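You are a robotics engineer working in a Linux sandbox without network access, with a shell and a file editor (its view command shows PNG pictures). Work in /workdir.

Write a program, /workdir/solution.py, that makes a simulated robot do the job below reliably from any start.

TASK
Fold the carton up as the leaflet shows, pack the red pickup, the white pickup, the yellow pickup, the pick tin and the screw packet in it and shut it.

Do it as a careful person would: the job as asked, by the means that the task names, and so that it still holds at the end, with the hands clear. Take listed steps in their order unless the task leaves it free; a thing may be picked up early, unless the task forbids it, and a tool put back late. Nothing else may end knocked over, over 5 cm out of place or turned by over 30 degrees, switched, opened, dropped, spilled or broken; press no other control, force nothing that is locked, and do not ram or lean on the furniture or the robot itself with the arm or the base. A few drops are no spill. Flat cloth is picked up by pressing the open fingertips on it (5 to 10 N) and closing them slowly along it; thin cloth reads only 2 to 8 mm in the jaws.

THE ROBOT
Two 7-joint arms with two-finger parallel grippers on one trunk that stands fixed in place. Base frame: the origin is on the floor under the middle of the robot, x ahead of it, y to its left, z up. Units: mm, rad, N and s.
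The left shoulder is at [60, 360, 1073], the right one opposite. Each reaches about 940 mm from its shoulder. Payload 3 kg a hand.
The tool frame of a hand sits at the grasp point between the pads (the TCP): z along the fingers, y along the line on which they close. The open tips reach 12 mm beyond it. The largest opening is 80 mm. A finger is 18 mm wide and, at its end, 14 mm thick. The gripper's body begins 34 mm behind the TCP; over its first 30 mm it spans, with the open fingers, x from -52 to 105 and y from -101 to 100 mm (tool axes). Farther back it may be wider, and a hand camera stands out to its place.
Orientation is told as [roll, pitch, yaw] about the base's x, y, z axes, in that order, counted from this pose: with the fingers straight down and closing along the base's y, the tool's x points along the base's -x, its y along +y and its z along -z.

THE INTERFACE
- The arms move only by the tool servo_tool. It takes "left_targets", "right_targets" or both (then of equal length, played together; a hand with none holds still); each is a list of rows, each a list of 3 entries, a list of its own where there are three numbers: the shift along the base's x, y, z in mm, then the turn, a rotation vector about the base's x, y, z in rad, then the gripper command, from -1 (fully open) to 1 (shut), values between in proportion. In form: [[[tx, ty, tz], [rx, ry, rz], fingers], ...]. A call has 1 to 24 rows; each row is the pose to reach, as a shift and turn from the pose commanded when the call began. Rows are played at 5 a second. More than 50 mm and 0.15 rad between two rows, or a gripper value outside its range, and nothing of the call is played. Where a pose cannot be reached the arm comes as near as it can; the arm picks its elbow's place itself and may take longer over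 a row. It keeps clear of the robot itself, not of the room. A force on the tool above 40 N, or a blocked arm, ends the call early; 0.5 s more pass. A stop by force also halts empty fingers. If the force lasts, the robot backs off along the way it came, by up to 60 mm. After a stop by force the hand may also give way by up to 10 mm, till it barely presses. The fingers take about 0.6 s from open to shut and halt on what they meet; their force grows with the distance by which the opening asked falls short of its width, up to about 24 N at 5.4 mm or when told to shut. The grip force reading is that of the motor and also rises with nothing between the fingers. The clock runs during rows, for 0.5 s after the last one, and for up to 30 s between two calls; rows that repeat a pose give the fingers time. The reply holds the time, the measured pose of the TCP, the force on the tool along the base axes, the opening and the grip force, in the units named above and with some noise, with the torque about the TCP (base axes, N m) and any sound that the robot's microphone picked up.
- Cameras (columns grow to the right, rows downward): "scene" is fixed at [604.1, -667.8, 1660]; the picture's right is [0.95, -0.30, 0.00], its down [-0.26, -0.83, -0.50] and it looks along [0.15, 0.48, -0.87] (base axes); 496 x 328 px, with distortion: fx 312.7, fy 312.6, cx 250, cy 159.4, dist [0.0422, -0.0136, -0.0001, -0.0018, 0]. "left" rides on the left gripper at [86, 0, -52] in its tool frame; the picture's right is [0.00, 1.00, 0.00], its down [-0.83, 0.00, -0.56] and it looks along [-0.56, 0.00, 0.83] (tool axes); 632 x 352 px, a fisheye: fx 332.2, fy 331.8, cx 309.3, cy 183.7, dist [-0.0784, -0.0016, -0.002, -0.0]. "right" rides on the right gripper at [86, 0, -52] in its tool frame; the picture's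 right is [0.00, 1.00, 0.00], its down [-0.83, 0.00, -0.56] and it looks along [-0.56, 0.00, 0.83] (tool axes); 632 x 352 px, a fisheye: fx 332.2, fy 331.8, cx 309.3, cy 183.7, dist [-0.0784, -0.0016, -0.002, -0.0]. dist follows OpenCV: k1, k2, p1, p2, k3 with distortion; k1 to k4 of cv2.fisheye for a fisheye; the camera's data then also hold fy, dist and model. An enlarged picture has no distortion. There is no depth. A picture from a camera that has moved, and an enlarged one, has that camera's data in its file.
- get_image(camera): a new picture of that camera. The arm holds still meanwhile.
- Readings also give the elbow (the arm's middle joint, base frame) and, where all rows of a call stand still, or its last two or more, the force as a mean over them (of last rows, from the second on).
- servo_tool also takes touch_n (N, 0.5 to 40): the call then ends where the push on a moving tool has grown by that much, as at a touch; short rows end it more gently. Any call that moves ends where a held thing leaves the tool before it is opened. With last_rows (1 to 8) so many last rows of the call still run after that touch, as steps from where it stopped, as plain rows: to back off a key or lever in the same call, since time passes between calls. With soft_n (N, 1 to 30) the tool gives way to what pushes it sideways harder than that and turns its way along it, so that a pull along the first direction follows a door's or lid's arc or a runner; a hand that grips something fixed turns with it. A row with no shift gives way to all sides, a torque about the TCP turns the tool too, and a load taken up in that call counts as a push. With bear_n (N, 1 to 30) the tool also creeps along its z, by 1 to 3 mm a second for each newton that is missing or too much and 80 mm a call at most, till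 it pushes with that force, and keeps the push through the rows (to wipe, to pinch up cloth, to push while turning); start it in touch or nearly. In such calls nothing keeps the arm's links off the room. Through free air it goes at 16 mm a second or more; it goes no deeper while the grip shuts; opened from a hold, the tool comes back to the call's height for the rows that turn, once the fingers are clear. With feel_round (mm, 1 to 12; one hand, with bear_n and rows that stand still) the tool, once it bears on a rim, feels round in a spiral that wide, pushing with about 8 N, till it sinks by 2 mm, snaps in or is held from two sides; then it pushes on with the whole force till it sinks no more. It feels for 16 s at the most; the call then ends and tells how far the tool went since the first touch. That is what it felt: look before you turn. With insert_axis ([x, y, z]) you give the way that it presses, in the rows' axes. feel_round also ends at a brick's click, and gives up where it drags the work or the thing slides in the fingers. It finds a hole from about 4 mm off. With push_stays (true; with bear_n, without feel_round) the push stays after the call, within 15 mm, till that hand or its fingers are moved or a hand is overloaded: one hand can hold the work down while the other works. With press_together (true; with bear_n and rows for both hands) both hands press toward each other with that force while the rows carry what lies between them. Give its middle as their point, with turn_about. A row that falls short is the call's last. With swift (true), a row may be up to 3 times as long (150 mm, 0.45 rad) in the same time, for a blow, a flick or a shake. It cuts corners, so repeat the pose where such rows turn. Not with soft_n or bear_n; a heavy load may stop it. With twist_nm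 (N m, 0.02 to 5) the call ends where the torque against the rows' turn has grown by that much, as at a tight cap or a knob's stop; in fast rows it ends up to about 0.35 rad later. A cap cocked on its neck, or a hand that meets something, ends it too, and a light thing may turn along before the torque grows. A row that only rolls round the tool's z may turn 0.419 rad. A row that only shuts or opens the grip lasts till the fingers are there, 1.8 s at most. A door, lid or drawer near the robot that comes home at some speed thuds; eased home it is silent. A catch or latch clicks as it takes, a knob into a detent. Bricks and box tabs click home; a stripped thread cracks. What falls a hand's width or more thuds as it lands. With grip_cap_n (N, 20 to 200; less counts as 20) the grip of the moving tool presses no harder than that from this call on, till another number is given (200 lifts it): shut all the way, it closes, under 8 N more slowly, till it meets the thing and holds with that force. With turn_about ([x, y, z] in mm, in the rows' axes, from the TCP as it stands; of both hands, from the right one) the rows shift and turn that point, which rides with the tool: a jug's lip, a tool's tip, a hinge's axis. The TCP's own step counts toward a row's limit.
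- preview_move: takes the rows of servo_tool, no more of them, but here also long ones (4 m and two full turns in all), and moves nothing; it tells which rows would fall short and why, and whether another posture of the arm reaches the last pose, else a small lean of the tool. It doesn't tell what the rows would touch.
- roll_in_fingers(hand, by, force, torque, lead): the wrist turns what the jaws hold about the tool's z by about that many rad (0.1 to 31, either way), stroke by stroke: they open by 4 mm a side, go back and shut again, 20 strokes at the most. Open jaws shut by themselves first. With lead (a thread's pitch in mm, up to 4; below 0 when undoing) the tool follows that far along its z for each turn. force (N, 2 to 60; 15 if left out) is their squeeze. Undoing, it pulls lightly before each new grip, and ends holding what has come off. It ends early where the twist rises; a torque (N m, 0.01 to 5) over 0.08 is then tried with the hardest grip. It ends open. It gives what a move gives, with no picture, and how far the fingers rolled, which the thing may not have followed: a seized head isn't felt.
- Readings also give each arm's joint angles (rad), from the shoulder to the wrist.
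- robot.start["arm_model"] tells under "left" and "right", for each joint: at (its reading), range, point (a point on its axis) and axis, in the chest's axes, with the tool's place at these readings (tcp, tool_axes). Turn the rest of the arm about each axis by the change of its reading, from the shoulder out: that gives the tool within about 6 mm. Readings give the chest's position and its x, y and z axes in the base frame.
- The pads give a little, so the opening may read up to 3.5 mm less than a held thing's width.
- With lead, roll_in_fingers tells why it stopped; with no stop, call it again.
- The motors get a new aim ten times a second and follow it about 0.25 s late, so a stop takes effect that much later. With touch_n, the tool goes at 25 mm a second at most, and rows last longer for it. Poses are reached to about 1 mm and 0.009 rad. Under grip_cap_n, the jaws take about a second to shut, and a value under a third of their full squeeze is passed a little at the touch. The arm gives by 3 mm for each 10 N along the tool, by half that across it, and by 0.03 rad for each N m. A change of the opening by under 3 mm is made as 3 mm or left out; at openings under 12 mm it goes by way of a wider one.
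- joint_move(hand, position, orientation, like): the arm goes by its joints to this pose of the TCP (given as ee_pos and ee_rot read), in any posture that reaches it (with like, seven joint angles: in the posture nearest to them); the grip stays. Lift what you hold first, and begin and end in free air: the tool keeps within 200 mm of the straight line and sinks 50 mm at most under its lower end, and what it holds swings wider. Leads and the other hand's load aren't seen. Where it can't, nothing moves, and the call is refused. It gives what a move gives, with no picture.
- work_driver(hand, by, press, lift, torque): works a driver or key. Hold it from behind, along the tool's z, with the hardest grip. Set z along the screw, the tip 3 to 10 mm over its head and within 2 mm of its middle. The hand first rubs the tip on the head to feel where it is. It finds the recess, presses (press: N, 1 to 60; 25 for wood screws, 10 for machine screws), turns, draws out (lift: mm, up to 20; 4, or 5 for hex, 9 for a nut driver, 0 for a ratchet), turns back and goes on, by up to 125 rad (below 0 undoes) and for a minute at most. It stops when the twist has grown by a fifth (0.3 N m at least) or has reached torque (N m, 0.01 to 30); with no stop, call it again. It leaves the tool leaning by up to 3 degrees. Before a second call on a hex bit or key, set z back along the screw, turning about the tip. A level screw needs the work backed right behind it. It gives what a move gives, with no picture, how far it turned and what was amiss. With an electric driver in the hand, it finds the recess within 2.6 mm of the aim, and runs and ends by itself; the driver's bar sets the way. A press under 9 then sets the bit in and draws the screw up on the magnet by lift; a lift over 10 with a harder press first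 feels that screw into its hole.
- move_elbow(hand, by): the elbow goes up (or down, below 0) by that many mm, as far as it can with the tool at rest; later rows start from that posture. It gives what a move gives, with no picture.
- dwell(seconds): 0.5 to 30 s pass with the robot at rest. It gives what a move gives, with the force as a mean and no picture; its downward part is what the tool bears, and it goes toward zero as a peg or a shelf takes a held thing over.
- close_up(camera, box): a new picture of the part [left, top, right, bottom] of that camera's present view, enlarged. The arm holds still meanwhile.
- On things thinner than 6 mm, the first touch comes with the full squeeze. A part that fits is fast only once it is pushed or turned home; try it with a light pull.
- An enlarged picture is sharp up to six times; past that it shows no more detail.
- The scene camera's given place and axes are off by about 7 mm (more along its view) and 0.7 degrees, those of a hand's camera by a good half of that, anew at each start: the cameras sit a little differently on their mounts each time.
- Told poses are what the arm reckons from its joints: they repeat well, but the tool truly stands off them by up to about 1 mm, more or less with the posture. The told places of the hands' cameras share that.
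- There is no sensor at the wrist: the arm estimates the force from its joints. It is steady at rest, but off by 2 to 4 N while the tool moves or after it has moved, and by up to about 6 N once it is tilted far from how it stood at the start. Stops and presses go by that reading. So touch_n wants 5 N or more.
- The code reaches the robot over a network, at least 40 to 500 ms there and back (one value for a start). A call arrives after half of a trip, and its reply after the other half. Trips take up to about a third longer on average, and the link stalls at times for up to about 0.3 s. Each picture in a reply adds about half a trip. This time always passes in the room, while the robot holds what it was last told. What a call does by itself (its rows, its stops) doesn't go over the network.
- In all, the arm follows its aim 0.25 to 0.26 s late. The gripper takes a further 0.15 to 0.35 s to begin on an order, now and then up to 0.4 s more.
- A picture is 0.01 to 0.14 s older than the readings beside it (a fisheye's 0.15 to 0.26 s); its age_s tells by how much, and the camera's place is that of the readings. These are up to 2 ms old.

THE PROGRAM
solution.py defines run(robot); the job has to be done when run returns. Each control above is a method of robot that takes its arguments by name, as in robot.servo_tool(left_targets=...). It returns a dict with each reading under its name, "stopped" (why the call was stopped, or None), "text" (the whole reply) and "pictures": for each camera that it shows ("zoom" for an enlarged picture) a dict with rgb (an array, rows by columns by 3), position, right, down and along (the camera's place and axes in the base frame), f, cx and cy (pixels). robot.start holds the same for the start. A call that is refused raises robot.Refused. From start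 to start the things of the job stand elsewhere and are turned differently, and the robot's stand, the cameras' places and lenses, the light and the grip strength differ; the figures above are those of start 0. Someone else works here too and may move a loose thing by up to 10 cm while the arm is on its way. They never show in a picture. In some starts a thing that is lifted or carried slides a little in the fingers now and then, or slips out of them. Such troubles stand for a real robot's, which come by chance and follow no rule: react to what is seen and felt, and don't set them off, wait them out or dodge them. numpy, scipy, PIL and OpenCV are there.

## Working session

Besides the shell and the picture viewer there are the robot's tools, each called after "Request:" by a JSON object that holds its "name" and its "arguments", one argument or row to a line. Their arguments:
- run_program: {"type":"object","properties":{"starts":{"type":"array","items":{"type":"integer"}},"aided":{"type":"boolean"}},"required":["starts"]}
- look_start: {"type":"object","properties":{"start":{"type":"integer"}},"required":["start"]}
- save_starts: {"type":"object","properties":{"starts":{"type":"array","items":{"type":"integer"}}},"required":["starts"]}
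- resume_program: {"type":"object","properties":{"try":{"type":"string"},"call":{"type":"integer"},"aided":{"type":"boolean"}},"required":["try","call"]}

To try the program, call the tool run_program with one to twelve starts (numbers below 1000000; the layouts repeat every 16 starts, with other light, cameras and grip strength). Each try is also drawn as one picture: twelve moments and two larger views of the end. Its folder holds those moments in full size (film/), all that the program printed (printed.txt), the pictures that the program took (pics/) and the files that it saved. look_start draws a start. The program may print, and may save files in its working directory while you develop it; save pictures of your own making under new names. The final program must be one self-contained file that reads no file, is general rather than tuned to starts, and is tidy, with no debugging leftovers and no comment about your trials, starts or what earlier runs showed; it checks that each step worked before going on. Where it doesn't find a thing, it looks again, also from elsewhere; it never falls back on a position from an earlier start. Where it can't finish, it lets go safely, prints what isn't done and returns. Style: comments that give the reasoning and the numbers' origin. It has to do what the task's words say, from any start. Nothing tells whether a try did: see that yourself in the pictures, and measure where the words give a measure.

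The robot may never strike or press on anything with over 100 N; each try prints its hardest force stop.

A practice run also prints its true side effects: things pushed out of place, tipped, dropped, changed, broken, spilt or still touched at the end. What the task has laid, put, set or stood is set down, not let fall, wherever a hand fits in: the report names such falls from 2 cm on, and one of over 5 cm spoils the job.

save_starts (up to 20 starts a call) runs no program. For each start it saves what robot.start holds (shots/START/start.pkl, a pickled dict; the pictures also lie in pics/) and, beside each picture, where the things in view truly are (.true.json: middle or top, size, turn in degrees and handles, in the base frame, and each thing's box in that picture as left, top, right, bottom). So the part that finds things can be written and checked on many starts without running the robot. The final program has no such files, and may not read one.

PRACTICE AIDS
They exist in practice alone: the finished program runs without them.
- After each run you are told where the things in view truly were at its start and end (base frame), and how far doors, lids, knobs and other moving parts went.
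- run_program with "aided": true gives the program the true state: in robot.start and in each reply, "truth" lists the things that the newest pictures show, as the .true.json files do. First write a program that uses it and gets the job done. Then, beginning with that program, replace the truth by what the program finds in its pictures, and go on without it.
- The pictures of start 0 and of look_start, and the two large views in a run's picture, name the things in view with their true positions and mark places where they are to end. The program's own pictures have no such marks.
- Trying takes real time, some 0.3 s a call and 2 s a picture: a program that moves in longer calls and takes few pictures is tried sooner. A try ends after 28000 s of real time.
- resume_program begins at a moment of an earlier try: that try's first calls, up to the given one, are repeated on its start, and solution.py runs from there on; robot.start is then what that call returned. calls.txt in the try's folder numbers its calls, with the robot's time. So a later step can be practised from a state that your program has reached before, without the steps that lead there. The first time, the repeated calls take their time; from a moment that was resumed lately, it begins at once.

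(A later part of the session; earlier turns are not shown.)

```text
truly, parts that move: carton right side turns from 90 (shut) to 0 (open) degrees: 0 at the start, 0 to 0 on the way, 0 at the end; carton right front ear turns from 90 (shut) to 0 (open) degrees: -0 at the start, -0 to -0 on the way, -0 at the end; carton right back ear turns from 90 (shut) to 0 (open) degrees: 0 at the start, 0 to 0 on the way, 0 at the end; carton front wall turns from 90 (shut) to 0 (open) degrees: -0 at the start, -0 to -0 on the way, -0 at the end; carton wall top turns from 90 (shut) to 0 (open) degrees: -0 at the start, -0 to -0 on the way, -0 at the end; carton inner wall turns from 90 (shut) to 0 (open) degrees: -0 at the start, -0 to -0 on the way, -0 at the end; carton back wall turns from 90 (shut) to 0 (open) degrees: -0 at the start, -0 to -0 on the way, -0 at the end; carton left side turns from 90 (shut) to 0 (open) degrees: 0 at the start, 0 to 0 on the way, 0 at the end
Taking a step again after trouble with a pose was out of reach.
Gave up: a pose was out of reach. Not done: laying out the blank; the sides and their ears; the front wall; the back wall; the lid's wings and flap; packing; shutting the lid.

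start 138: the program ran to its end; ended at 1303 s after 572 calls; force stops 0; side effects: none; picture: runs/124_start138/film.png
truly, at the start (base frame, mm): carton middle [724.0, -227.0, 741.0], turned 170.0 degrees; red pickup middle [694.0, 89.0, 758.0], turned 105.0 degrees; carton inside top [724.0, -229.0, 743.0], turned 170.0 degrees; white pickup middle [749.0, 108.0, 758.0], turned 96.0 degrees; yellow pickup middle [805.0, 127.0, 758.0], turned 103.0 degrees; pick tin middle [886.0, 95.0, 757.0], turned 111.0 degrees; screw packet middle [871.0, 174.0, 757.0], turned 95.0 degrees; grey t-shirt middle [715.0, 356.0, 781.0], its own corners (two of the hem, then the upper outer ends) [[579.0, 400.0, 742.0], [715.0, 374.0, 741.0], [629.0, 279.0, 743.0], [645.0, 435.0, 741.0]], the middle of its top edge [854.0, 347.0, 749.0], 13% lying open; carton right side middle [615.0, -207.0, 741.0], turned to 0.0 degrees (shut 90.0, open 0.0); carton right back ear middle [595.0, -316.0, 741.0], turned to 0.0 degrees (shut 90.0, open 0.0); carton right front ear middle [635.0, -96.0, 741.0], turned to -0.0 degrees (shut 90.0, open 0.0); carton right lid wing middle [585.0, -426.0, 741.0], turned to 0.0 degrees (shut 90.0, open 0.0); packing board middle [795.0, 119.0, 744.0], turned 101.0 degrees; carton back wall middle [704.0, -337.0, 741.0], turned to -0.0 degrees (shut 90.0, open 0.0); carton front wall middle [744.0, -118.0, 741.0], turned to -0.0 degrees (shut 90.0, open 0.0); carton lid middle [685.0, -441.0, 741.0], turned to 0.0 degrees (shut 90.0, open 0.0)
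truly, at the end (base frame, mm): carton middle [626.0, -129.0, 741.0], turned 179.0 degrees; red pickup middle [578.0, -102.0, 752.0], turned 89.0 degrees; carton inside top [626.0, -131.0, 743.0], turned 179.0 degrees; white pickup middle [621.0, -101.0, 752.0], turned 88.0 degrees; yellow pickup middle [661.0, -103.0, 752.0], turned 89.0 degrees; pick tin middle [654.0, -175.0, 751.0], turned 110.0 degrees; screw packet middle [585.0, -172.0, 751.0], turned 90.0 degrees; grey t-shirt middle [715.0, 356.0, 781.0], its own corners (two of the hem, then the upper outer ends) [[579.0, 400.0, 742.0], [715.0, 374.0, 741.0], [629.0, 279.0, 743.0], [645.0, 435.0, 741.0]], the middle of its top edge [854.0, 347.0, 749.0], 13% lying open; carton wall top middle [627.0, -46.0, 791.0], turned to 90.4 degrees (shut 90.0, open 0.0); carton front wall middle [627.0, -42.0, 766.0], turned to 89.4 degrees (shut 90.0, open 0.0); carton inner wall middle [627.0, -49.0, 766.0], turned to 88.7 degrees (shut 90.0, open 0.0); packing board middle [795.0, 119.0, 744.0], turned 101.0 degrees; carton right side middle [539.0, -128.0, 766.0], turned to 90.1 degrees (shut 90.0, open 0.0); carton right lid wing middle [546.0, -132.0, 770.0], turned to 97.7 degrees (shut 90.0, open 0.0); carton lid middle [626.0, -136.0, 789.0], turned to 93.5 degrees (shut 90.0, open 0.0); carton right back ear middle [565.0, -210.0, 766.0], turned to 92.0 degrees (shut 90.0, open 0.0)
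truly, parts that move: carton right side turns from 90 (shut) to 0 (open) degrees: 0 at the start, 0 to 140.6 on the way, 90.1 at the end; carton right back ear turns from 90 (shut) to 0 (open) degrees: 0 at the start, -8 to 161.8 on the way, 92 at the end; carton right front ear turns from 90 (shut) to 0 (open) degrees: -0 at the start, -7.8 to 128 on the way, 89.6 at the end; carton right lid wing turns from 90 (shut) to 0 (open) degrees: 0 at the start, 0 to 170.3 on the way, 97.7 at the end; carton back wall turns from 90 (shut) to 0 (open) degrees: -0 at the start, -0.8 to 90.7 on the way, 87.7 at the end; carton front wall turns from 90 (shut) to 0 (open) degrees: -0 at the start, -0.3 to 93.9 on the way, 89.4 at the end; carton lid turns from 90 (shut) to 0 (open) degrees: 0 at the start, -3 to 93.5 on the way, 93.5 at the end; carton left side turns from 90 (shut) to 0 (open) degrees: 0 at the start, -0.1 to 144 on the way, 91 at the end
The carton is folded, packed and shut.

start 139: the program ran to its end; ended at 1222 s after 553 calls; force stops 0; side effects: none; picture: runs/124_start139/film.png
truly, at the start (base frame, mm): carton middle [758.0, -253.0, 741.0], turned 165.0 degrees; red pickup middle [610.0, 125.0, 758.0], turned 77.0 degrees; carton inside top [758.0, -255.0, 743.0], turned 165.0 degrees; white pickup middle [668.0, 116.0, 758.0], turned 68.0 degrees; yellow pickup middle [725.0, 106.0, 758.0], turned 75.0 degrees; pick tin middle [782.0, 40.0, 757.0], turned 83.0 degrees; screw packet middle [806.0, 117.0, 757.0], turned 67.0 degrees; carton right side middle [650.0, -225.0, 741.0], turned to 0.0 degrees (shut 90.0, open 0.0); carton right back ear middle [623.0, -332.0, 741.0], turned to 0.0 degrees (shut 90.0,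 open 0.0); carton right front ear middle [679.0, -116.0, 741.0], turned to -0.0 degrees (shut 90.0, open 0.0); carton back wall middle [730.0, -361.0, 741.0], turned to -0.0 degrees (shut 90.0, open 0.0); grey t-shirt middle [715.0, 356.0, 781.0], its own corners (two of the hem, then the upper outer ends) [[579.0, 400.0, 742.0], [715.0, 374.0, 741.0], [629.0, 279.0, 743.0], [645.0, 434.0, 741.0]], the middle of its top edge [854.0, 347.0, 749.0], 13% lying open; carton right lid wing middle [604.0, -441.0, 741.0], turned to 0.0 degrees (shut 90.0, open 0.0); carton front wall middle [786.0, -145.0, 741.0], turned to -0.0 degrees (shut 90.0, open 0.0); carton wall top middle [793.0, -118.0, 741.0], turned to -0.0 degrees (shut 90.0, open 0.0); carton lid middle [703.0, -463.0, 741.0], turned to 0.0 degrees (shut 90.0, open 0.0)
truly, at the end (base frame, mm): carton middle [628.0, -129.0, 741.0], turned 180.0 degrees; red pickup middle [583.0, -101.0, 752.0], turned 89.0 degrees; carton inside top [628.0, -131.0, 743.0], turned 180.0 degrees; white pickup middle [623.0, -99.0, 752.0], turned 89.0 degrees; yellow pickup middle [663.0, -100.0, 752.0], turned 89.0 degrees; pick tin middle [654.0, -173.0, 751.0], turned 81.0 degrees; screw packet middle [587.0, -170.0, 751.0], turned 90.0 degrees; grey t-shirt middle [715.0, 356.0, 781.0], its own corners (two of the hem, then the upper outer ends) [[579.0, 400.0, 742.0], [715.0, 374.0, 741.0], [629.0, 279.0, 743.0], [645.0, 434.0, 741.0]], the middle of its top edge [854.0, 347.0, 749.0], 13% lying open; packing board middle [713.0, 104.0, 744.0], turned 73.0 degrees; carton wall top middle [628.0, -46.0, 791.0], turned to 89.0 degrees (shut 90.0, open 0.0); carton front wall middle [628.0, -43.0, 766.0], turned to 89.4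 degrees (shut 90.0, open 0.0); carton inner wall middle [628.0, -50.0, 766.0], turned to 90.2 degrees (shut 90.0, open 0.0); carton right side middle [541.0, -129.0, 766.0], turned to 89.6 degrees (shut 90.0, open 0.0); carton right lid wing middle [548.0, -133.0, 772.0], turned to 97.0 degrees (shut 90.0, open 0.0); carton lid middle [628.0, -137.0, 791.0], turned to 92.4 degrees (shut 90.0, open 0.0); carton right back ear middle [568.0, -213.0, 766.0], turned to 89.4 degrees (shut 90.0, open 0.0)
truly, parts that move: carton right side turns from 90 (shut) to 0 (open) degrees: 0 at the start, 0 to 140.5 on the way, 89.6 at the end; carton right back ear turns from 90 (shut) to 0 (open) degrees: 0 at the start, -7.8 to 163.5 on the way, 89.4 at the end; carton right front ear turns from 90 (shut) to 0 (open) degrees: -0 at the start, -7.7 to 126.6 on the way, 89.6 at the end; carton back wall turns from 90 (shut) to 0 (open) degrees: -0 at the start, -0.6 to 90.7 on the way, 87.4 at the end; carton right lid wing turns from 90 (shut) to 0 (open) degrees: 0 at the start, 0 to 170 on the way, 97 at the end; carton front wall turns from 90 (shut) to 0 (open) degrees: -0 at the start, -1.1 to 93.8 on the way, 89.4 at the end; carton wall top turns from 90 (shut) to 0 (open) degrees: -0 at the start, -0.5 to 98.6 on the way, 89 at the end; carton lid turns from 90 (shut) to 0 (open) degrees: 0 at the start, -3 to 92.4 on the way, 92.4 at the end
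Trouble with packing the pick tin: it is not in the fingers.
The carton is folded, packed and shut.

start 140: the program ran to its end; ended at 1239 s after 581 calls; force stops 0; side effects: none; picture: runs/124_start140/film.png
truly, at the start (base frame, mm): carton middle [715.0, -216.0, 741.0], turned -178.0 degrees; red pickup middle [678.0, 94.0, 758.0], turned 94.0 degrees; carton inside top [715.0, -218.0, 743.0], turned -178.0 degrees; white pickup middle [736.0, 102.0, 758.0], turned 85.0 degrees; yellow pickup middle [794.0, 109.0, 758.0], turned 92.0 degrees; pick tin middle [868.0, 63.0, 757.0], turned 100.0 degrees; screw packet middle [868.0, 143.0, 757.0], turned 84.0 degrees; grey t-shirt middle [715.0, 356.0, 781.0], its own corners (two of the hem, then the upper outer ends) [[579.0, 400.0, 742.0], [715.0, 374.0, 741.0], [629.0, 279.0, 743.0], [645.0, 434.0, 741.0]], the middle of its top edge [854.0, 347.0, 749.0], 13% lying open; carton right back ear middle [608.0, -330.0, 741.0], turned to 0.0 degrees (shut 90.0, open 0.0); carton right side middle [604.0, -219.0, 741.0], turned to 0.0 degrees (shut 90.0, open 0.0); packing board middle [783.0, 103.0, 744.0], turned 90.0 degrees; carton back wall middle [719.0, -327.0, 741.0], turned to -0.0 degrees (shut 90.0, open 0.0); carton right lid wing middle [621.0, -440.0, 741.0], turned to 0.0 degrees (shut 90.0, open 0.0); carton right front ear middle [601.0, -107.0, 741.0], turned to -0.0 degrees (shut 90.0, open 0.0); carton lid middle [722.0, -433.0, 741.0], turned to 0.0 degrees (shut 90.0, open 0.0); carton front wall middle [712.0, -105.0, 741.0], turned to -0.0 degrees (shut 90.0, open 0.0)
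truly, at the end (base frame, mm): carton middle [625.0, -129.0, 741.0], turned -179.0 degrees; red pickup middle [581.0, -101.0, 752.0], turned 91.0 degrees; carton inside top [625.0, -131.0, 743.0], turned -179.0 degrees; white pickup middle [623.0, -98.0, 752.0], turned 91.0 degrees; yellow pickup middle [661.0, -101.0, 752.0], turned 91.0 degrees; pick tin middle [653.0, -173.0, 751.0], turned 101.0 degrees; screw packet middle [585.0, -173.0, 751.0], turned 90.0 degrees; grey t-shirt middle [715.0, 356.0, 781.0], its own corners (two of the hem, then the upper outer ends) [[579.0, 400.0, 742.0], [715.0, 374.0, 741.0], [629.0, 279.0, 743.0], [645.0, 434.0, 741.0]], the middle of its top edge [854.0, 347.0, 749.0], 13% lying open; carton wall top middle [623.0, -45.0, 790.0], turned to 90.9 degrees (shut 90.0, open 0.0); carton front wall middle [623.0, -42.0, 766.0], turned to 89.4 degrees (shut 90.0, open 0.0); carton inner wall middle [624.0, -49.0, 766.0], turned to 88.2 degrees (shut 90.0, open 0.0); packing board middle [782.0, 104.0, 744.0], turned 90.0 degrees; carton right lid wing middle [545.0, -134.0, 772.0], turned to 97.8 degrees (shut 90.0, open 0.0); carton right side middle [538.0, -130.0, 766.0], turned to 89.3 degrees (shut 90.0, open 0.0); carton lid middle [625.0, -136.0, 791.0], turned to 92.1 degrees (shut 90.0, open 0.0); carton right back ear middle [566.0, -212.0, 766.0], turned to 91.3 degrees (shut 90.0, open 0.0)
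truly, parts that move: carton right back ear turns from 90 (shut) to 0 (open) degrees: 0 at the start, -7.6 to 164 on the way, 91.3 at the end; carton right side turns from 90 (shut) to 0 (open) degrees: 0 at the start, 0 to 140.5 on the way, 89.3 at the end; carton back wall turns from 90 (shut) to 0 (open) degrees: -0 at the start, -0.2 to 90.7 on the way, 87.6 at the end; carton right lid wing turns from 90 (shut) to 0 (open) degrees: 0 at the start, 0 to 170.7 on the way, 97.8 at the end; carton right front ear turns from 90 (shut) to 0 (open) degrees: -0 at the start, -7.5 to 128.5 on the way, 89.6 at the end; carton lid turns from 90 (shut) to 0 (open) degrees: 0 at the start, -3 to 92.1 on the way, 92.1 at the end; carton front wall turns from 90 (shut) to 0 (open) degrees: -0 at the start, -0.6 to 93.7 on the way, 89.4 at the end; carton wall top turns from 90 (shut) to 0 (open) degrees: -0 at the start, -0.6 to 99 on the way, 90.9 at the end
The carton is folded, packed and shut.

start 141: the program ran to its end; ended at 1154 s after 582 calls; force stops 1, the hardest at 40 N; side effects: none; picture: runs/124_start141/film.png
truly, at the start (base frame, mm): carton middle [736.0, -213.0, 741.0], turned 170.0 degrees; red pickup middle [832.0, 117.0, 758.0], turned -81.0 degrees; carton inside top [736.0, -214.0, 743.0], turned 170.0 degrees; white pickup middle [775.0, 104.0, 758.0], turned -90.0 degrees; yellow pickup middle [717.0, 91.0, 758.0], turned -83.0 degrees; pick tin middle [640.0, 131.0, 757.0], turned -75.0 degrees; screw packet middle [647.0, 51.0, 757.0], turned -91.0 degrees; carton right side middle [627.0, -194.0, 741.0], turned to 0.0 degrees (shut 90.0, open 0.0); grey t-shirt middle [715.0, 356.0, 781.0], its own corners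 (two of the hem, then the upper outer ends) [[579.0, 400.0, 742.0], [715.0, 374.0, 741.0], [629.0, 279.0, 743.0], [645.0, 434.0, 741.0]], the middle of its top edge [854.0, 347.0, 749.0], 13% lying open; carton right back ear middle [608.0, -303.0, 741.0], turned to 0.0 degrees (shut 90.0, open 0.0); packing board middle [728.0, 98.0, 744.0], turned -85.0 degrees; carton right front ear middle [646.0, -83.0, 741.0], turned to -0.0 degrees (shut 90.0, open 0.0); carton back wall middle [717.0, -322.0, 741.0], turned to -0.0 degrees (shut 90.0, open 0.0); carton front wall middle [755.0, -103.0, 741.0], turned to -0.0 degrees (shut 90.0, open 0.0); carton right lid wing middle [599.0, -413.0, 741.0], turned to 0.0 degrees (shut 90.0, open 0.0); carton wall top middle [760.0, -76.0, 741.0], turned to -0.0 degrees (shut 90.0, open 0.0)
truly, at the end (base frame, mm): carton middle [627.0, -130.0, 741.0], turned -180.0 degrees; red pickup middle [584.0, -101.0, 752.0], turned -88.0 degrees; carton inside top [627.0, -131.0, 743.0], turned -180.0 degrees; white pickup middle [628.0, -99.0, 752.0], turned -90.0 degrees; yellow pickup middle [665.0, -100.0, 752.0], turned -91.0 degrees; pick tin middle [655.0, -175.0, 751.0], turned -38.0 degrees; screw packet middle [588.0, -171.0, 751.0], turned -91.0 degrees; grey t-shirt middle [715.0, 356.0, 781.0], its own corners (two of the hem, then the upper outer ends) [[579.0, 400.0, 742.0], [715.0, 374.0, 741.0], [629.0, 279.0, 743.0], [645.0, 434.0, 741.0]], the middle of its top edge [854.0, 347.0, 749.0], 13% lying open; carton wall top middle [627.0, -46.0, 791.0], turned to 88.4 degrees (shut 90.0, open 0.0); packing board middle [728.0, 98.0, 744.0], turned -85.0 degrees; carton front wall middle [627.0, -43.0, 766.0], turned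 to 89.4 degrees (shut 90.0, open 0.0); carton inner wall middle [627.0, -50.0, 767.0], turned to 90.8 degrees (shut 90.0, open 0.0); carton right side middle [541.0, -130.0, 766.0], turned to 90.7 degrees (shut 90.0, open 0.0); carton right lid wing middle [548.0, -134.0, 772.0], turned to 97.5 degrees (shut 90.0, open 0.0); carton lid middle [627.0, -137.0, 791.0], turned to 92.4 degrees (shut 90.0, open 0.0); carton right back ear middle [568.0, -213.0, 766.0], turned to 89.5 degrees (shut 90.0, open 0.0)
truly, parts that move: carton right side turns from 90 (shut) to 0 (open) degrees: 0 at the start, 0 to 140.5 on the way, 90.7 at the end; carton right back ear turns from 90 (shut) to 0 (open) degrees: 0 at the start, -7.8 to 163.7 on the way, 89.5 at the end; carton right front ear turns from 90 (shut) to 0 (open) degrees: -0 at the start, -7.7 to 128.6 on the way, 89.6 at the end; carton back wall turns from 90 (shut) to 0 (open) degrees: -0 at the start, -0.2 to 90.7 on the way, 87.4 at the end; carton front wall turns from 90 (shut) to 0 (open) degrees: -0 at the start, -1.1 to 94.4 on the way, 89.4 at the end; carton right lid wing turns from 90 (shut) to 0 (open) degrees: 0 at the start, 0 to 171.1 on the way, 97.5 at the end; carton wall top turns from 90 (shut) to 0 (open) degrees: -0 at the start, -0.6 to 98.8 on the way, 88.4 at the end; carton left side turns from 90 (shut) to 0 (open) degrees: 0 at the start, -0.1 to 143.7 on the way, 91 at the end
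Trouble with rolling the front wall over: stopped in row 2 (left hand): the force on the tool passed its limit at 40 N.
Trouble with packing the red pickup: it slipped out of the fingers.
The carton is folded, packed and shut.

start 142: the program ran to its end; ended at 1188 s after 515 calls; force stops 0; side effects: none; picture: runs/124_start142/film.png
truly, at the start (base frame, mm): carton middle [752.0, -220.0, 741.0], turned -179.0 degrees; red pickup middle [594.0, 105.0, 758.0], turned 90.0 degrees; carton inside top [752.0, -221.0, 743.0], turned -179.0 degrees; white pickup middle [653.0, 109.0, 758.0], turned 81.0 degrees; yellow pickup middle [711.0, 113.0, 758.0], turned 88.0 degrees; pick tin middle [782.0, 62.0, 757.0], turned 96.0 degrees; screw packet middle [787.0, 142.0, 757.0], turned 80.0 degrees; grey t-shirt middle [715.0, 356.0, 781.0], its own corners (two of the hem, then the upper outer ends) [[579.0, 400.0, 742.0], [715.0, 374.0, 741.0], [629.0, 279.0, 743.0], [645.0, 435.0, 741.0]], the middle of its top edge [854.0, 347.0, 749.0], 13% lying open; carton right side middle [641.0, -223.0, 741.0], turned to 0.0 degrees (shut 90.0, open 0.0); carton right back ear middle [644.0, -333.0, 741.0], turned to 0.0 degrees (shut 90.0, open 0.0); packing board middle [700.0, 108.0, 744.0], turned 86.0 degrees; carton right front ear middle [638.0, -110.0, 741.0], turned to -0.0 degrees (shut 90.0, open 0.0); carton back wall middle [755.0, -331.0, 741.0], turned to -0.0 degrees (shut 90.0, open 0.0); carton right lid wing middle [657.0, -443.0, 741.0], turned to 0.0 degrees (shut 90.0, open 0.0); carton front wall middle [749.0, -108.0, 741.0], turned to -0.0 degrees (shut 90.0, open 0.0); carton lid middle [758.0, -437.0, 741.0], turned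 to 0.0 degrees (shut 90.0, open 0.0)
truly, at the end (base frame, mm): carton middle [628.0, -129.0, 741.0], turned 180.0 degrees; red pickup middle [583.0, -101.0, 752.0], turned 90.0 degrees; carton inside top [628.0, -131.0, 743.0], turned 180.0 degrees; white pickup middle [623.0, -99.0, 752.0], turned 90.0 degrees; yellow pickup middle [663.0, -100.0, 752.0], turned 89.0 degrees; pick tin middle [653.0, -175.0, 751.0], turned 136.0 degrees; screw packet middle [588.0, -171.0, 751.0], turned 90.0 degrees; packing board middle [700.0, 108.0, 744.0], turned 86.0 degrees; grey t-shirt middle [715.0, 356.0, 781.0], its own corners (two of the hem, then the upper outer ends) [[579.0, 400.0, 742.0], [715.0, 374.0, 741.0], [629.0, 279.0, 743.0], [645.0, 435.0, 741.0]], the middle of its top edge [854.0, 347.0, 749.0], 13% lying open; carton wall top middle [628.0, -46.0, 791.0], turned to 89.6 degrees (shut 90.0, open 0.0); carton front wall middle [628.0, -43.0, 766.0], turned to 89.4 degrees (shut 90.0, open 0.0); carton inner wall middle [628.0, -50.0, 766.0], turned to 89.5 degrees (shut 90.0, open 0.0); carton right side middle [541.0, -129.0, 766.0], turned to 90.0 degrees (shut 90.0, open 0.0); carton right lid wing middle [548.0, -133.0, 770.0], turned to 97.7 degrees (shut 90.0, open 0.0); carton lid middle [628.0, -137.0, 789.0], turned to 93.4 degrees (shut 90.0, open 0.0); carton right back ear middle [568.0, -213.0, 766.0], turned to 89.4 degrees (shut 90.0, open 0.0)
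truly, parts that move: carton right side turns from 90 (shut) to 0 (open) degrees: 0 at the start, 0 to 141.1 on the way, 90 at the end; carton right back ear turns from 90 (shut) to 0 (open) degrees: 0 at the start, -8.7 to 163.7 on the way, 89.4 at the end; carton right front ear turns from 90 (shut) to 0 (open) degrees: -0 at the start, -8.6 to 122.2 on the way, 89.6 at the end; carton back wall turns from 90 (shut) to 0 (open) degrees: -0 at the start, -1 to 90.7 on the way, 87.5 at the end; carton right lid wing turns from 90 (shut) to 0 (open) degrees: 0 at the start, -1 to 170.9 on the way, 97.7 at the end; carton front wall turns from 90 (shut) to 0 (open) degrees: -0 at the start, -0.8 to 93.9 on the way, 89.4 at the end; carton lid turns from 90 (shut) to 0 (open) degrees: 0 at the start, -3 to 93.4 on the way, 93.4 at the end; carton left side turns from 90 (shut) to 0 (open) degrees: 0 at the start, -0.1 to 143.8 on the way, 90.9 at the end
The carton is folded, packed and shut.

start 143: the program ran to its end; ended at 1102 s after 538 calls; force stops 0; side effects: none; picture: runs/124_start143/film.png
truly, at the start (base frame, mm): carton middle [699.0, -320.0, 741.0], turned 163.0 degrees; red pickup middle [829.0, 22.0, 758.0], turned -86.0 degrees; carton inside top [699.0, -321.0, 743.0], turned 163.0 degrees; white pickup middle [771.0, 15.0, 758.0], turned -95.0 degrees; yellow pickup middle [713.0, 7.0, 758.0], turned -88.0 degrees; pick tin middle [640.0, 54.0, 757.0], turned -80.0 degrees; screw packet middle [639.0, -26.0, 757.0], turned -96.0 degrees; carton right back ear middle [560.0, -393.0, 741.0], turned to 0.0 degrees (shut 90.0, open 0.0); carton right side middle [593.0, -287.0, 741.0], turned to 0.0 degrees (shut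 90.0, open 0.0); carton back wall middle [666.0, -426.0, 741.0], turned to -0.0 degrees (shut 90.0, open 0.0); carton right lid wing middle [538.0, -501.0, 741.0], turned to 0.0 degrees (shut 90.0, open 0.0); carton right front ear middle [626.0, -179.0, 741.0], turned to -0.0 degrees (shut 90.0, open 0.0); carton lid middle [635.0, -527.0, 741.0], turned to -0.0 degrees (shut 90.0, open 0.0); carton front wall middle [732.0, -213.0, 741.0], turned to -0.0 degrees (shut 90.0, open 0.0); carton left back ear middle [773.0, -458.0, 741.0], turned to 0.0 degrees (shut 90.0, open 0.0); carton wall top middle [740.0, -186.0, 741.0], turned to -0.0 degrees (shut 90.0, open 0.0)
truly, at the end (base frame, mm): carton middle [625.0, -172.0, 741.0], turned -180.0 degrees; red pickup middle [584.0, -144.0, 752.0], turned -90.0 degrees; carton inside top [625.0, -173.0, 743.0], turned -180.0 degrees; white pickup middle [624.0, -141.0, 752.0], turned -90.0 degrees; yellow pickup middle [664.0, -142.0, 752.0], turned -90.0 degrees; pick tin middle [654.0, -217.0, 751.0], turned -41.0 degrees; screw packet middle [585.0, -211.0, 751.0], turned -90.0 degrees; grey t-shirt middle [715.0, 306.0, 781.0], its own corners (two of the hem, then the upper outer ends) [[579.0, 350.0, 742.0], [715.0, 324.0, 741.0], [629.0, 229.0, 743.0], [645.0, 384.0, 741.0]], the middle of its top edge [854.0, 297.0, 749.0], 13% lying open; carton wall top middle [625.0, -88.0, 791.0], turned to 88.5 degrees (shut 90.0, open 0.0); packing board middle [724.0, 13.0, 744.0], turned -90.0 degrees; carton front wall middle [625.0, -85.0, 766.0], turned to 89.4 degrees (shut 90.0, open 0.0); carton right back ear middle [567.0, -255.0, 766.0], turned to 90.3 degrees (shut 90.0, open 0.0); carton inner wall middle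 [625.0, -92.0, 767.0], turned to 90.6 degrees (shut 90.0, open 0.0); carton back wall middle [625.0, -259.0, 766.0], turned to 87.6 degrees (shut 90.0, open 0.0); carton left back ear middle [684.0, -254.0, 765.0], turned to 90.5 degrees (shut 90.0, open 0.0)
truly, parts that move: carton right back ear turns from 90 (shut) to 0 (open) degrees: 0 at the start, -9.7 to 163.8 on the way, 90.3 at the end; carton right side turns from 90 (shut) to 0 (open) degrees: 0 at the start, 0 to 141.6 on the way, 90.8 at the end; carton back wall turns from 90 (shut) to 0 (open) degrees: -0 at the start, -0.5 to 90.7 on the way, 87.6 at the end; carton right lid wing turns from 90 (shut) to 0 (open) degrees: 0 at the start, 0 to 170.8 on the way, 97.5 at the end; carton right front ear turns from 90 (shut) to 0 (open) degrees: -0 at the start, -9.5 to 128.8 on the way, 89.6 at the end; carton lid turns from 90 (shut) to 0 (open) degrees: -0 at the start, -2.9 to 93.6 on the way, 93.6 at the end; carton front wall turns from 90 (shut) to 0 (open) degrees: -0 at the start, -0.3 to 94.3 on the way, 89.4 at the end; carton left back ear turns from 90 (shut) to 0 (open) degrees: 0 at the start, -16.4 to 163.2 on the way, 90.5 at the end
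The carton is folded, packed and shut.

start 144: the program ran to its end; ended at 1211 s after 600 calls; force stops 0; side effects: none; picture: runs/124_start144/film.png
truly, at the start (base frame, mm): carton middle [710.0, -218.0, 741.0], turned -169.0 degrees; red pickup middle [886.0, 119.0, 758.0], turned -84.0 degrees; carton inside top [711.0, -220.0, 743.0], turned -169.0 degrees; white pickup middle [829.0, 109.0, 758.0], turned -93.0 degrees; yellow pickup middle [771.0, 100.0, 758.0], turned -86.0 degrees; pick tin middle [696.0, 144.0, 757.0], turned -78.0 degrees; screw packet middle [698.0, 64.0, 757.0], turned -94.0 degrees; grey t-shirt middle [715.0, 356.0, 781.0], its own corners (two of the hem, then the upper outer ends) [[579.0, 400.0, 742.0], [715.0, 374.0, 741.0], [629.0, 279.0, 743.0], [645.0, 434.0, 741.0]], the middle of its top edge [854.0, 347.0, 749.0], 13% lying open; carton right side middle [601.0, -239.0, 741.0], turned to 0.0 degrees (shut 90.0, open 0.0); carton right front ear middle [580.0, -128.0, 741.0], turned to -0.0 degrees (shut 90.0, open 0.0); carton front wall middle [690.0, -109.0, 741.0], turned to -0.0 degrees (shut 90.0, open 0.0); carton right back ear middle [622.0, -348.0, 741.0], turned to 0.0 degrees (shut 90.0, open 0.0); carton wall top middle [685.0, -82.0, 741.0], turned to -0.0 degrees (shut 90.0, open 0.0); carton inner wall middle [680.0, -55.0, 741.0], turned to -0.0 degrees (shut 90.0, open 0.0); carton back wall middle [731.0, -328.0, 741.0], turned to -0.0 degrees (shut 90.0, open 0.0); packing board middle [782.0, 106.0, 744.0], turned -88.0 degrees
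truly, at the end (base frame, mm): carton middle [626.0, -130.0, 741.0], turned -179.0 degrees; red pickup middle [585.0, -103.0, 752.0], turned -89.0 degrees; carton inside top [626.0, -131.0, 743.0], turned -179.0 degrees; white pickup middle [625.0, -100.0, 752.0], turned -90.0 degrees; yellow pickup middle [665.0, -101.0, 752.0], turned -90.0 degrees; pick tin middle [656.0, -176.0, 751.0], turned -38.0 degrees; screw packet middle [587.0, -174.0, 751.0], turned -92.0 degrees; grey t-shirt middle [715.0, 356.0, 781.0], its own corners (two of the hem, then the upper outer ends) [[579.0, 400.0, 742.0], [715.0, 374.0, 741.0], [629.0, 279.0, 743.0], [645.0, 434.0, 741.0]], the middle of its top edge [854.0, 347.0, 749.0], 13% lying open; carton wall top middle [625.0, -46.0, 791.0], turned to 89.7 degrees (shut 90.0, open 0.0); carton front wall middle [625.0, -43.0, 766.0], turned to 89.4 degrees (shut 90.0, open 0.0); carton inner wall middle [625.0, -50.0, 766.0], turned to 89.4 degrees (shut 90.0, open 0.0); packing board middle [782.0, 106.0, 744.0], turned -88.0 degrees; carton right side middle [539.0, -130.0, 766.0], turned to 90.5 degrees (shut 90.0, open 0.0); carton right lid wing middle [546.0, -135.0, 769.0], turned to 97.6 degrees (shut 90.0, open 0.0); carton lid middle [626.0, -136.0, 788.0], turned to 94.1 degrees (shut 90.0, open 0.0); carton right back ear middle [568.0, -213.0, 766.0], turned to 90.7 degrees (shut 90.0, open 0.0)
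truly, parts that move: carton right side turns from 90 (shut) to 0 (open) degrees: 0 at the start, 0 to 140.7 on the way, 90.5 at the end; carton right front ear turns from 90 (shut) to 0 (open) degrees: -0 at the start, -8 to 126.4 on the way, 89.6 at the end; carton front wall turns from 90 (shut) to 0 (open) degrees: -0 at the start, -0.6 to 94 on the way, 89.4 at the end; carton right back ear turns from 90 (shut) to 0 (open) degrees: 0 at the start, -8.2 to 162.9 on the way, 90.7 at the end; carton wall top turns from 90 (shut) to 0 (open) degrees: -0 at the start, -0.6 to 98.8 on the way, 89.7 at the end; carton inner wall turns from 90 (shut) to 0 (open) degrees: -0 at the start, -0 to 107 on the way, 89.4 at the end; carton back wall turns from 90 (shut) to 0 (open) degrees: -0 at the start, -0.8 to 90.7 on the way, 87.6 at the end; carton left side turns from 90 (shut) to 0 (open) degrees: 0 at the start, -0.1 to 144.3 on the way, 91 at the end
Trouble with packing the yellow pickup: it slipped out of the fingers.
The carton is folded, packed and shut.

start 145: the program ran to its end; ended at 1310 s after 567 calls; force stops 0; side effects: none; picture: runs/124_start145/film.png
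truly, at the start (base frame, mm): carton middle [738.0, -274.0, 741.0], turned 164.0 degrees; red pickup middle [874.0, 105.0, 758.0], turned -84.0 degrees; carton inside top [738.0, -276.0, 743.0], turned 164.0 degrees; white pickup middle [816.0, 95.0, 758.0], turned -93.0 degrees; yellow pickup middle [759.0, 86.0, 758.0], turned -86.0 degrees; pick tin middle [683.0, 130.0, 757.0], turned -78.0 degrees; screw packet middle [686.0, 50.0, 757.0], turned -94.0 degrees; carton right side middle [631.0, -244.0, 741.0], turned to 0.0 degrees (shut 90.0, open 0.0); carton right back ear middle [601.0, -350.0, 741.0], turned to 0.0 degrees (shut 90.0, open 0.0); carton right front ear middle [663.0, -136.0, 741.0], turned to -0.0 degrees (shut 90.0, open 0.0); grey t-shirt middle [765.0, 306.0, 781.0], its own corners (two of the hem, then the upper outer ends) [[629.0, 350.0, 742.0], [765.0, 324.0, 741.0], [679.0, 229.0, 743.0], [695.0, 384.0, 741.0]], the middle of its top edge [904.0, 297.0, 749.0], 13% lying open; carton back wall middle [708.0, -381.0, 741.0], turned to -0.0 degrees (shut 90.0, open 0.0); carton right lid wing middle [580.0, -458.0, 741.0], turned to 0.0 degrees (shut 90.0, open 0.0); carton front wall middle [769.0, -167.0, 741.0], turned to -0.0 degrees (shut 90.0, open 0.0); carton wall top middle [777.0, -141.0, 741.0], turned to -0.0 degrees (shut 90.0, open 0.0); carton inner wall middle [784.0, -114.0, 741.0], turned to -0.0 degrees (shut 90.0, open 0.0)
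truly, at the end (base frame, mm): carton middle [681.0, -130.0, 741.0], turned -180.0 degrees; red pickup middle [639.0, -101.0, 752.0], turned -90.0 degrees; carton inside top [681.0, -132.0, 743.0], turned -180.0 degrees; white pickup middle [679.0, -100.0, 752.0], turned -90.0 degrees; yellow pickup middle [719.0, -101.0, 752.0], turned -90.0 degrees; pick tin middle [710.0, -176.0, 751.0], turned -38.0 degrees; screw packet middle [641.0, -173.0, 751.0], turned -94.0 degrees; grey t-shirt middle [765.0, 306.0, 781.0], its own corners (two of the hem, then the upper outer ends) [[629.0, 350.0, 742.0], [765.0, 324.0, 741.0], [679.0, 229.0, 743.0], [695.0, 384.0, 741.0]], the middle of its top edge [904.0, 297.0, 749.0], 13% lying open; carton wall top middle [681.0, -46.0, 791.0], turned to 89.2 degrees (shut 90.0, open 0.0); carton front wall middle [681.0, -43.0, 766.0], turned to 89.4 degrees (shut 90.0, open 0.0); packing board middle [769.0, 92.0, 744.0], turned -88.0 degrees; carton inner wall middle [681.0, -50.0, 766.0], turned to 89.9 degrees (shut 90.0, open 0.0); carton lid flap middle [681.0, -55.0, 766.0], turned to 85.9 degrees (shut 90.0, open 0.0); carton right side middle [594.0, -130.0, 766.0], turned to 90.3 degrees (shut 90.0, open 0.0); carton right lid wing middle [601.0, -134.0, 770.0], turned to 97.6 degrees (shut 90.0, open 0.0); carton lid middle [681.0, -137.0, 788.0], turned to 93.8 degrees (shut 90.0, open 0.0)
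truly, parts that move: carton right side turns from 90 (shut) to 0 (open) degrees: 0 at the start, 0 to 140.1 on the way, 90.3 at the end; carton right back ear turns from 90 (shut) to 0 (open) degrees: 0 at the start, -7 to 163.2 on the way, 89.5 at the end; carton right front ear turns from 90 (shut) to 0 (open) degrees: -0 at the start, -6.9 to 129.1 on the way, 89.6 at the end; carton back wall turns from 90 (shut) to 0 (open) degrees: -0 at the start, -0.6 to 90.7 on the way, 87.6 at the end; carton right lid wing turns from 90 (shut) to 0 (open) degrees: 0 at the start, 0 to 170.7 on the way, 97.6 at the end; carton front wall turns from 90 (shut) to 0 (open) degrees: -0 at the start, -0.4 to 94.1 on the way, 89.4 at the end; carton wall top turns from 90 (shut) to 0 (open) degrees: -0 at the start, -0.5 to 98.7 on the way, 89.2 at the end; carton inner wall turns from 90 (shut) to 0 (open) degrees: -0 at the start, -0 to 108.9 on the way, 89.9 at the end
The carton is folded, packed and shut.

start 146: the program ran to its end; ended at 1122 s after 533 calls; force stops 0; side effects: none; picture: runs/124_start146/film.png
truly, at the start (base frame, mm): carton middle [692.0, -174.0, 741.0], turned -158.0 degrees; red pickup middle [610.0, 201.0, 758.0], turned 90.0 degrees; carton inside top [692.0, -175.0, 743.0], turned -158.0 degrees; white pickup middle [668.0, 205.0, 758.0], turned 81.0 degrees; yellow pickup middle [727.0, 209.0, 758.0], turned 88.0 degrees; pick tin middle [797.0, 158.0, 757.0], turned 96.0 degrees; screw packet middle [803.0, 238.0, 757.0], turned 80.0 degrees; carton right side middle [589.0, -215.0, 741.0], turned to 0.0 degrees (shut 90.0, open 0.0); carton right back ear middle [630.0, -318.0, 741.0], turned to 0.0 degrees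 (shut 90.0, open 0.0); carton back wall middle [733.0, -277.0, 741.0], turned to -0.0 degrees (shut 90.0, open 0.0); carton right front ear middle [546.0, -111.0, 741.0], turned to -0.0 degrees (shut 90.0, open 0.0); carton front wall middle [650.0, -71.0, 741.0], turned to -0.0 degrees (shut 90.0, open 0.0); carton wall top middle [639.0, -45.0, 741.0], turned to -0.0 degrees (shut 90.0, open 0.0); carton left side middle [795.0, -132.0, 741.0], turned to 0.0 degrees (shut 90.0, open 0.0); packing board middle [715.0, 204.0, 744.0], turned 86.0 degrees; carton right lid wing middle [681.0, -416.0, 741.0], turned to 0.0 degrees (shut 90.0, open 0.0)
truly, at the end (base frame, mm): carton middle [627.0, -129.0, 741.0], turned 179.0 degrees; red pickup middle [581.0, -100.0, 752.0], turned 90.0 degrees; carton inside top [626.0, -131.0, 743.0], turned 179.0 degrees; white pickup middle [621.0, -98.0, 752.0], turned 90.0 degrees; yellow pickup middle [661.0, -100.0, 752.0], turned 89.0 degrees; pick tin middle [650.0, -174.0, 751.0], turned 136.0 degrees; screw packet middle [585.0, -171.0, 751.0], turned 90.0 degrees; packing board middle [715.0, 204.0, 744.0], turned 86.0 degrees; carton wall top middle [628.0, -45.0, 791.0], turned to 89.9 degrees (shut 90.0, open 0.0); carton right front ear middle [570.0, -45.0, 766.0], turned to 89.6 degrees (shut 90.0, open 0.0); carton front wall middle [628.0, -42.0, 766.0], turned to 89.4 degrees (shut 90.0, open 0.0); carton inner wall middle [628.0, -49.0, 766.0], turned to 89.3 degrees (shut 90.0, open 0.0); grey t-shirt middle [715.0, 456.0, 781.0], its own corners (two of the hem, then the upper outer ends) [[579.0, 500.0, 742.0], [715.0, 474.0, 741.0], [629.0, 379.0, 743.0], [645.0, 534.0, 741.0]], the middle of its top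 edge [854.0, 447.0, 749.0], 13% lying open; carton right side middle [540.0, -128.0, 766.0], turned to 89.4 degrees (shut 90.0, open 0.0); carton right lid wing middle [547.0, -132.0, 770.0], turned to 97.4 degrees (shut 90.0, open 0.0); carton lid middle [626.0, -136.0, 789.0], turned to 93.5 degrees (shut 90.0, open 0.0)
truly, parts that move: carton right side turns from 90 (shut) to 0 (open) degrees: 0 at the start, 0 to 140.1 on the way, 89.4 at the end; carton right back ear turns from 90 (shut) to 0 (open) degrees: 0 at the start, -6.9 to 162.7 on the way, 89.5 at the end; carton back wall turns from 90 (shut) to 0 (open) degrees: -0 at the start, -0.4 to 90.6 on the way, 87.5 at the end; carton right front ear turns from 90 (shut) to 0 (open) degrees: -0 at the start, -6.8 to 125.3 on the way, 89.6 at the end; carton front wall turns from 90 (shut) to 0 (open) degrees: -0 at the start, -0.4 to 94.2 on the way, 89.4 at the end; carton wall top turns from 90 (shut) to 0 (open) degrees: -0 at the start, -0.6 to 98.9 on the way, 89.9 at the end; carton left side turns from 90 (shut) to 0 (open) degrees: 0 at the start, -0.1 to 144.1 on the way, 91 at the end; carton right lid wing turns from 90 (shut) to 0 (open) degrees: 0 at the start, 0 to 170.9 on the way, 97.4 at the end
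The carton is folded, packed and shut.
```

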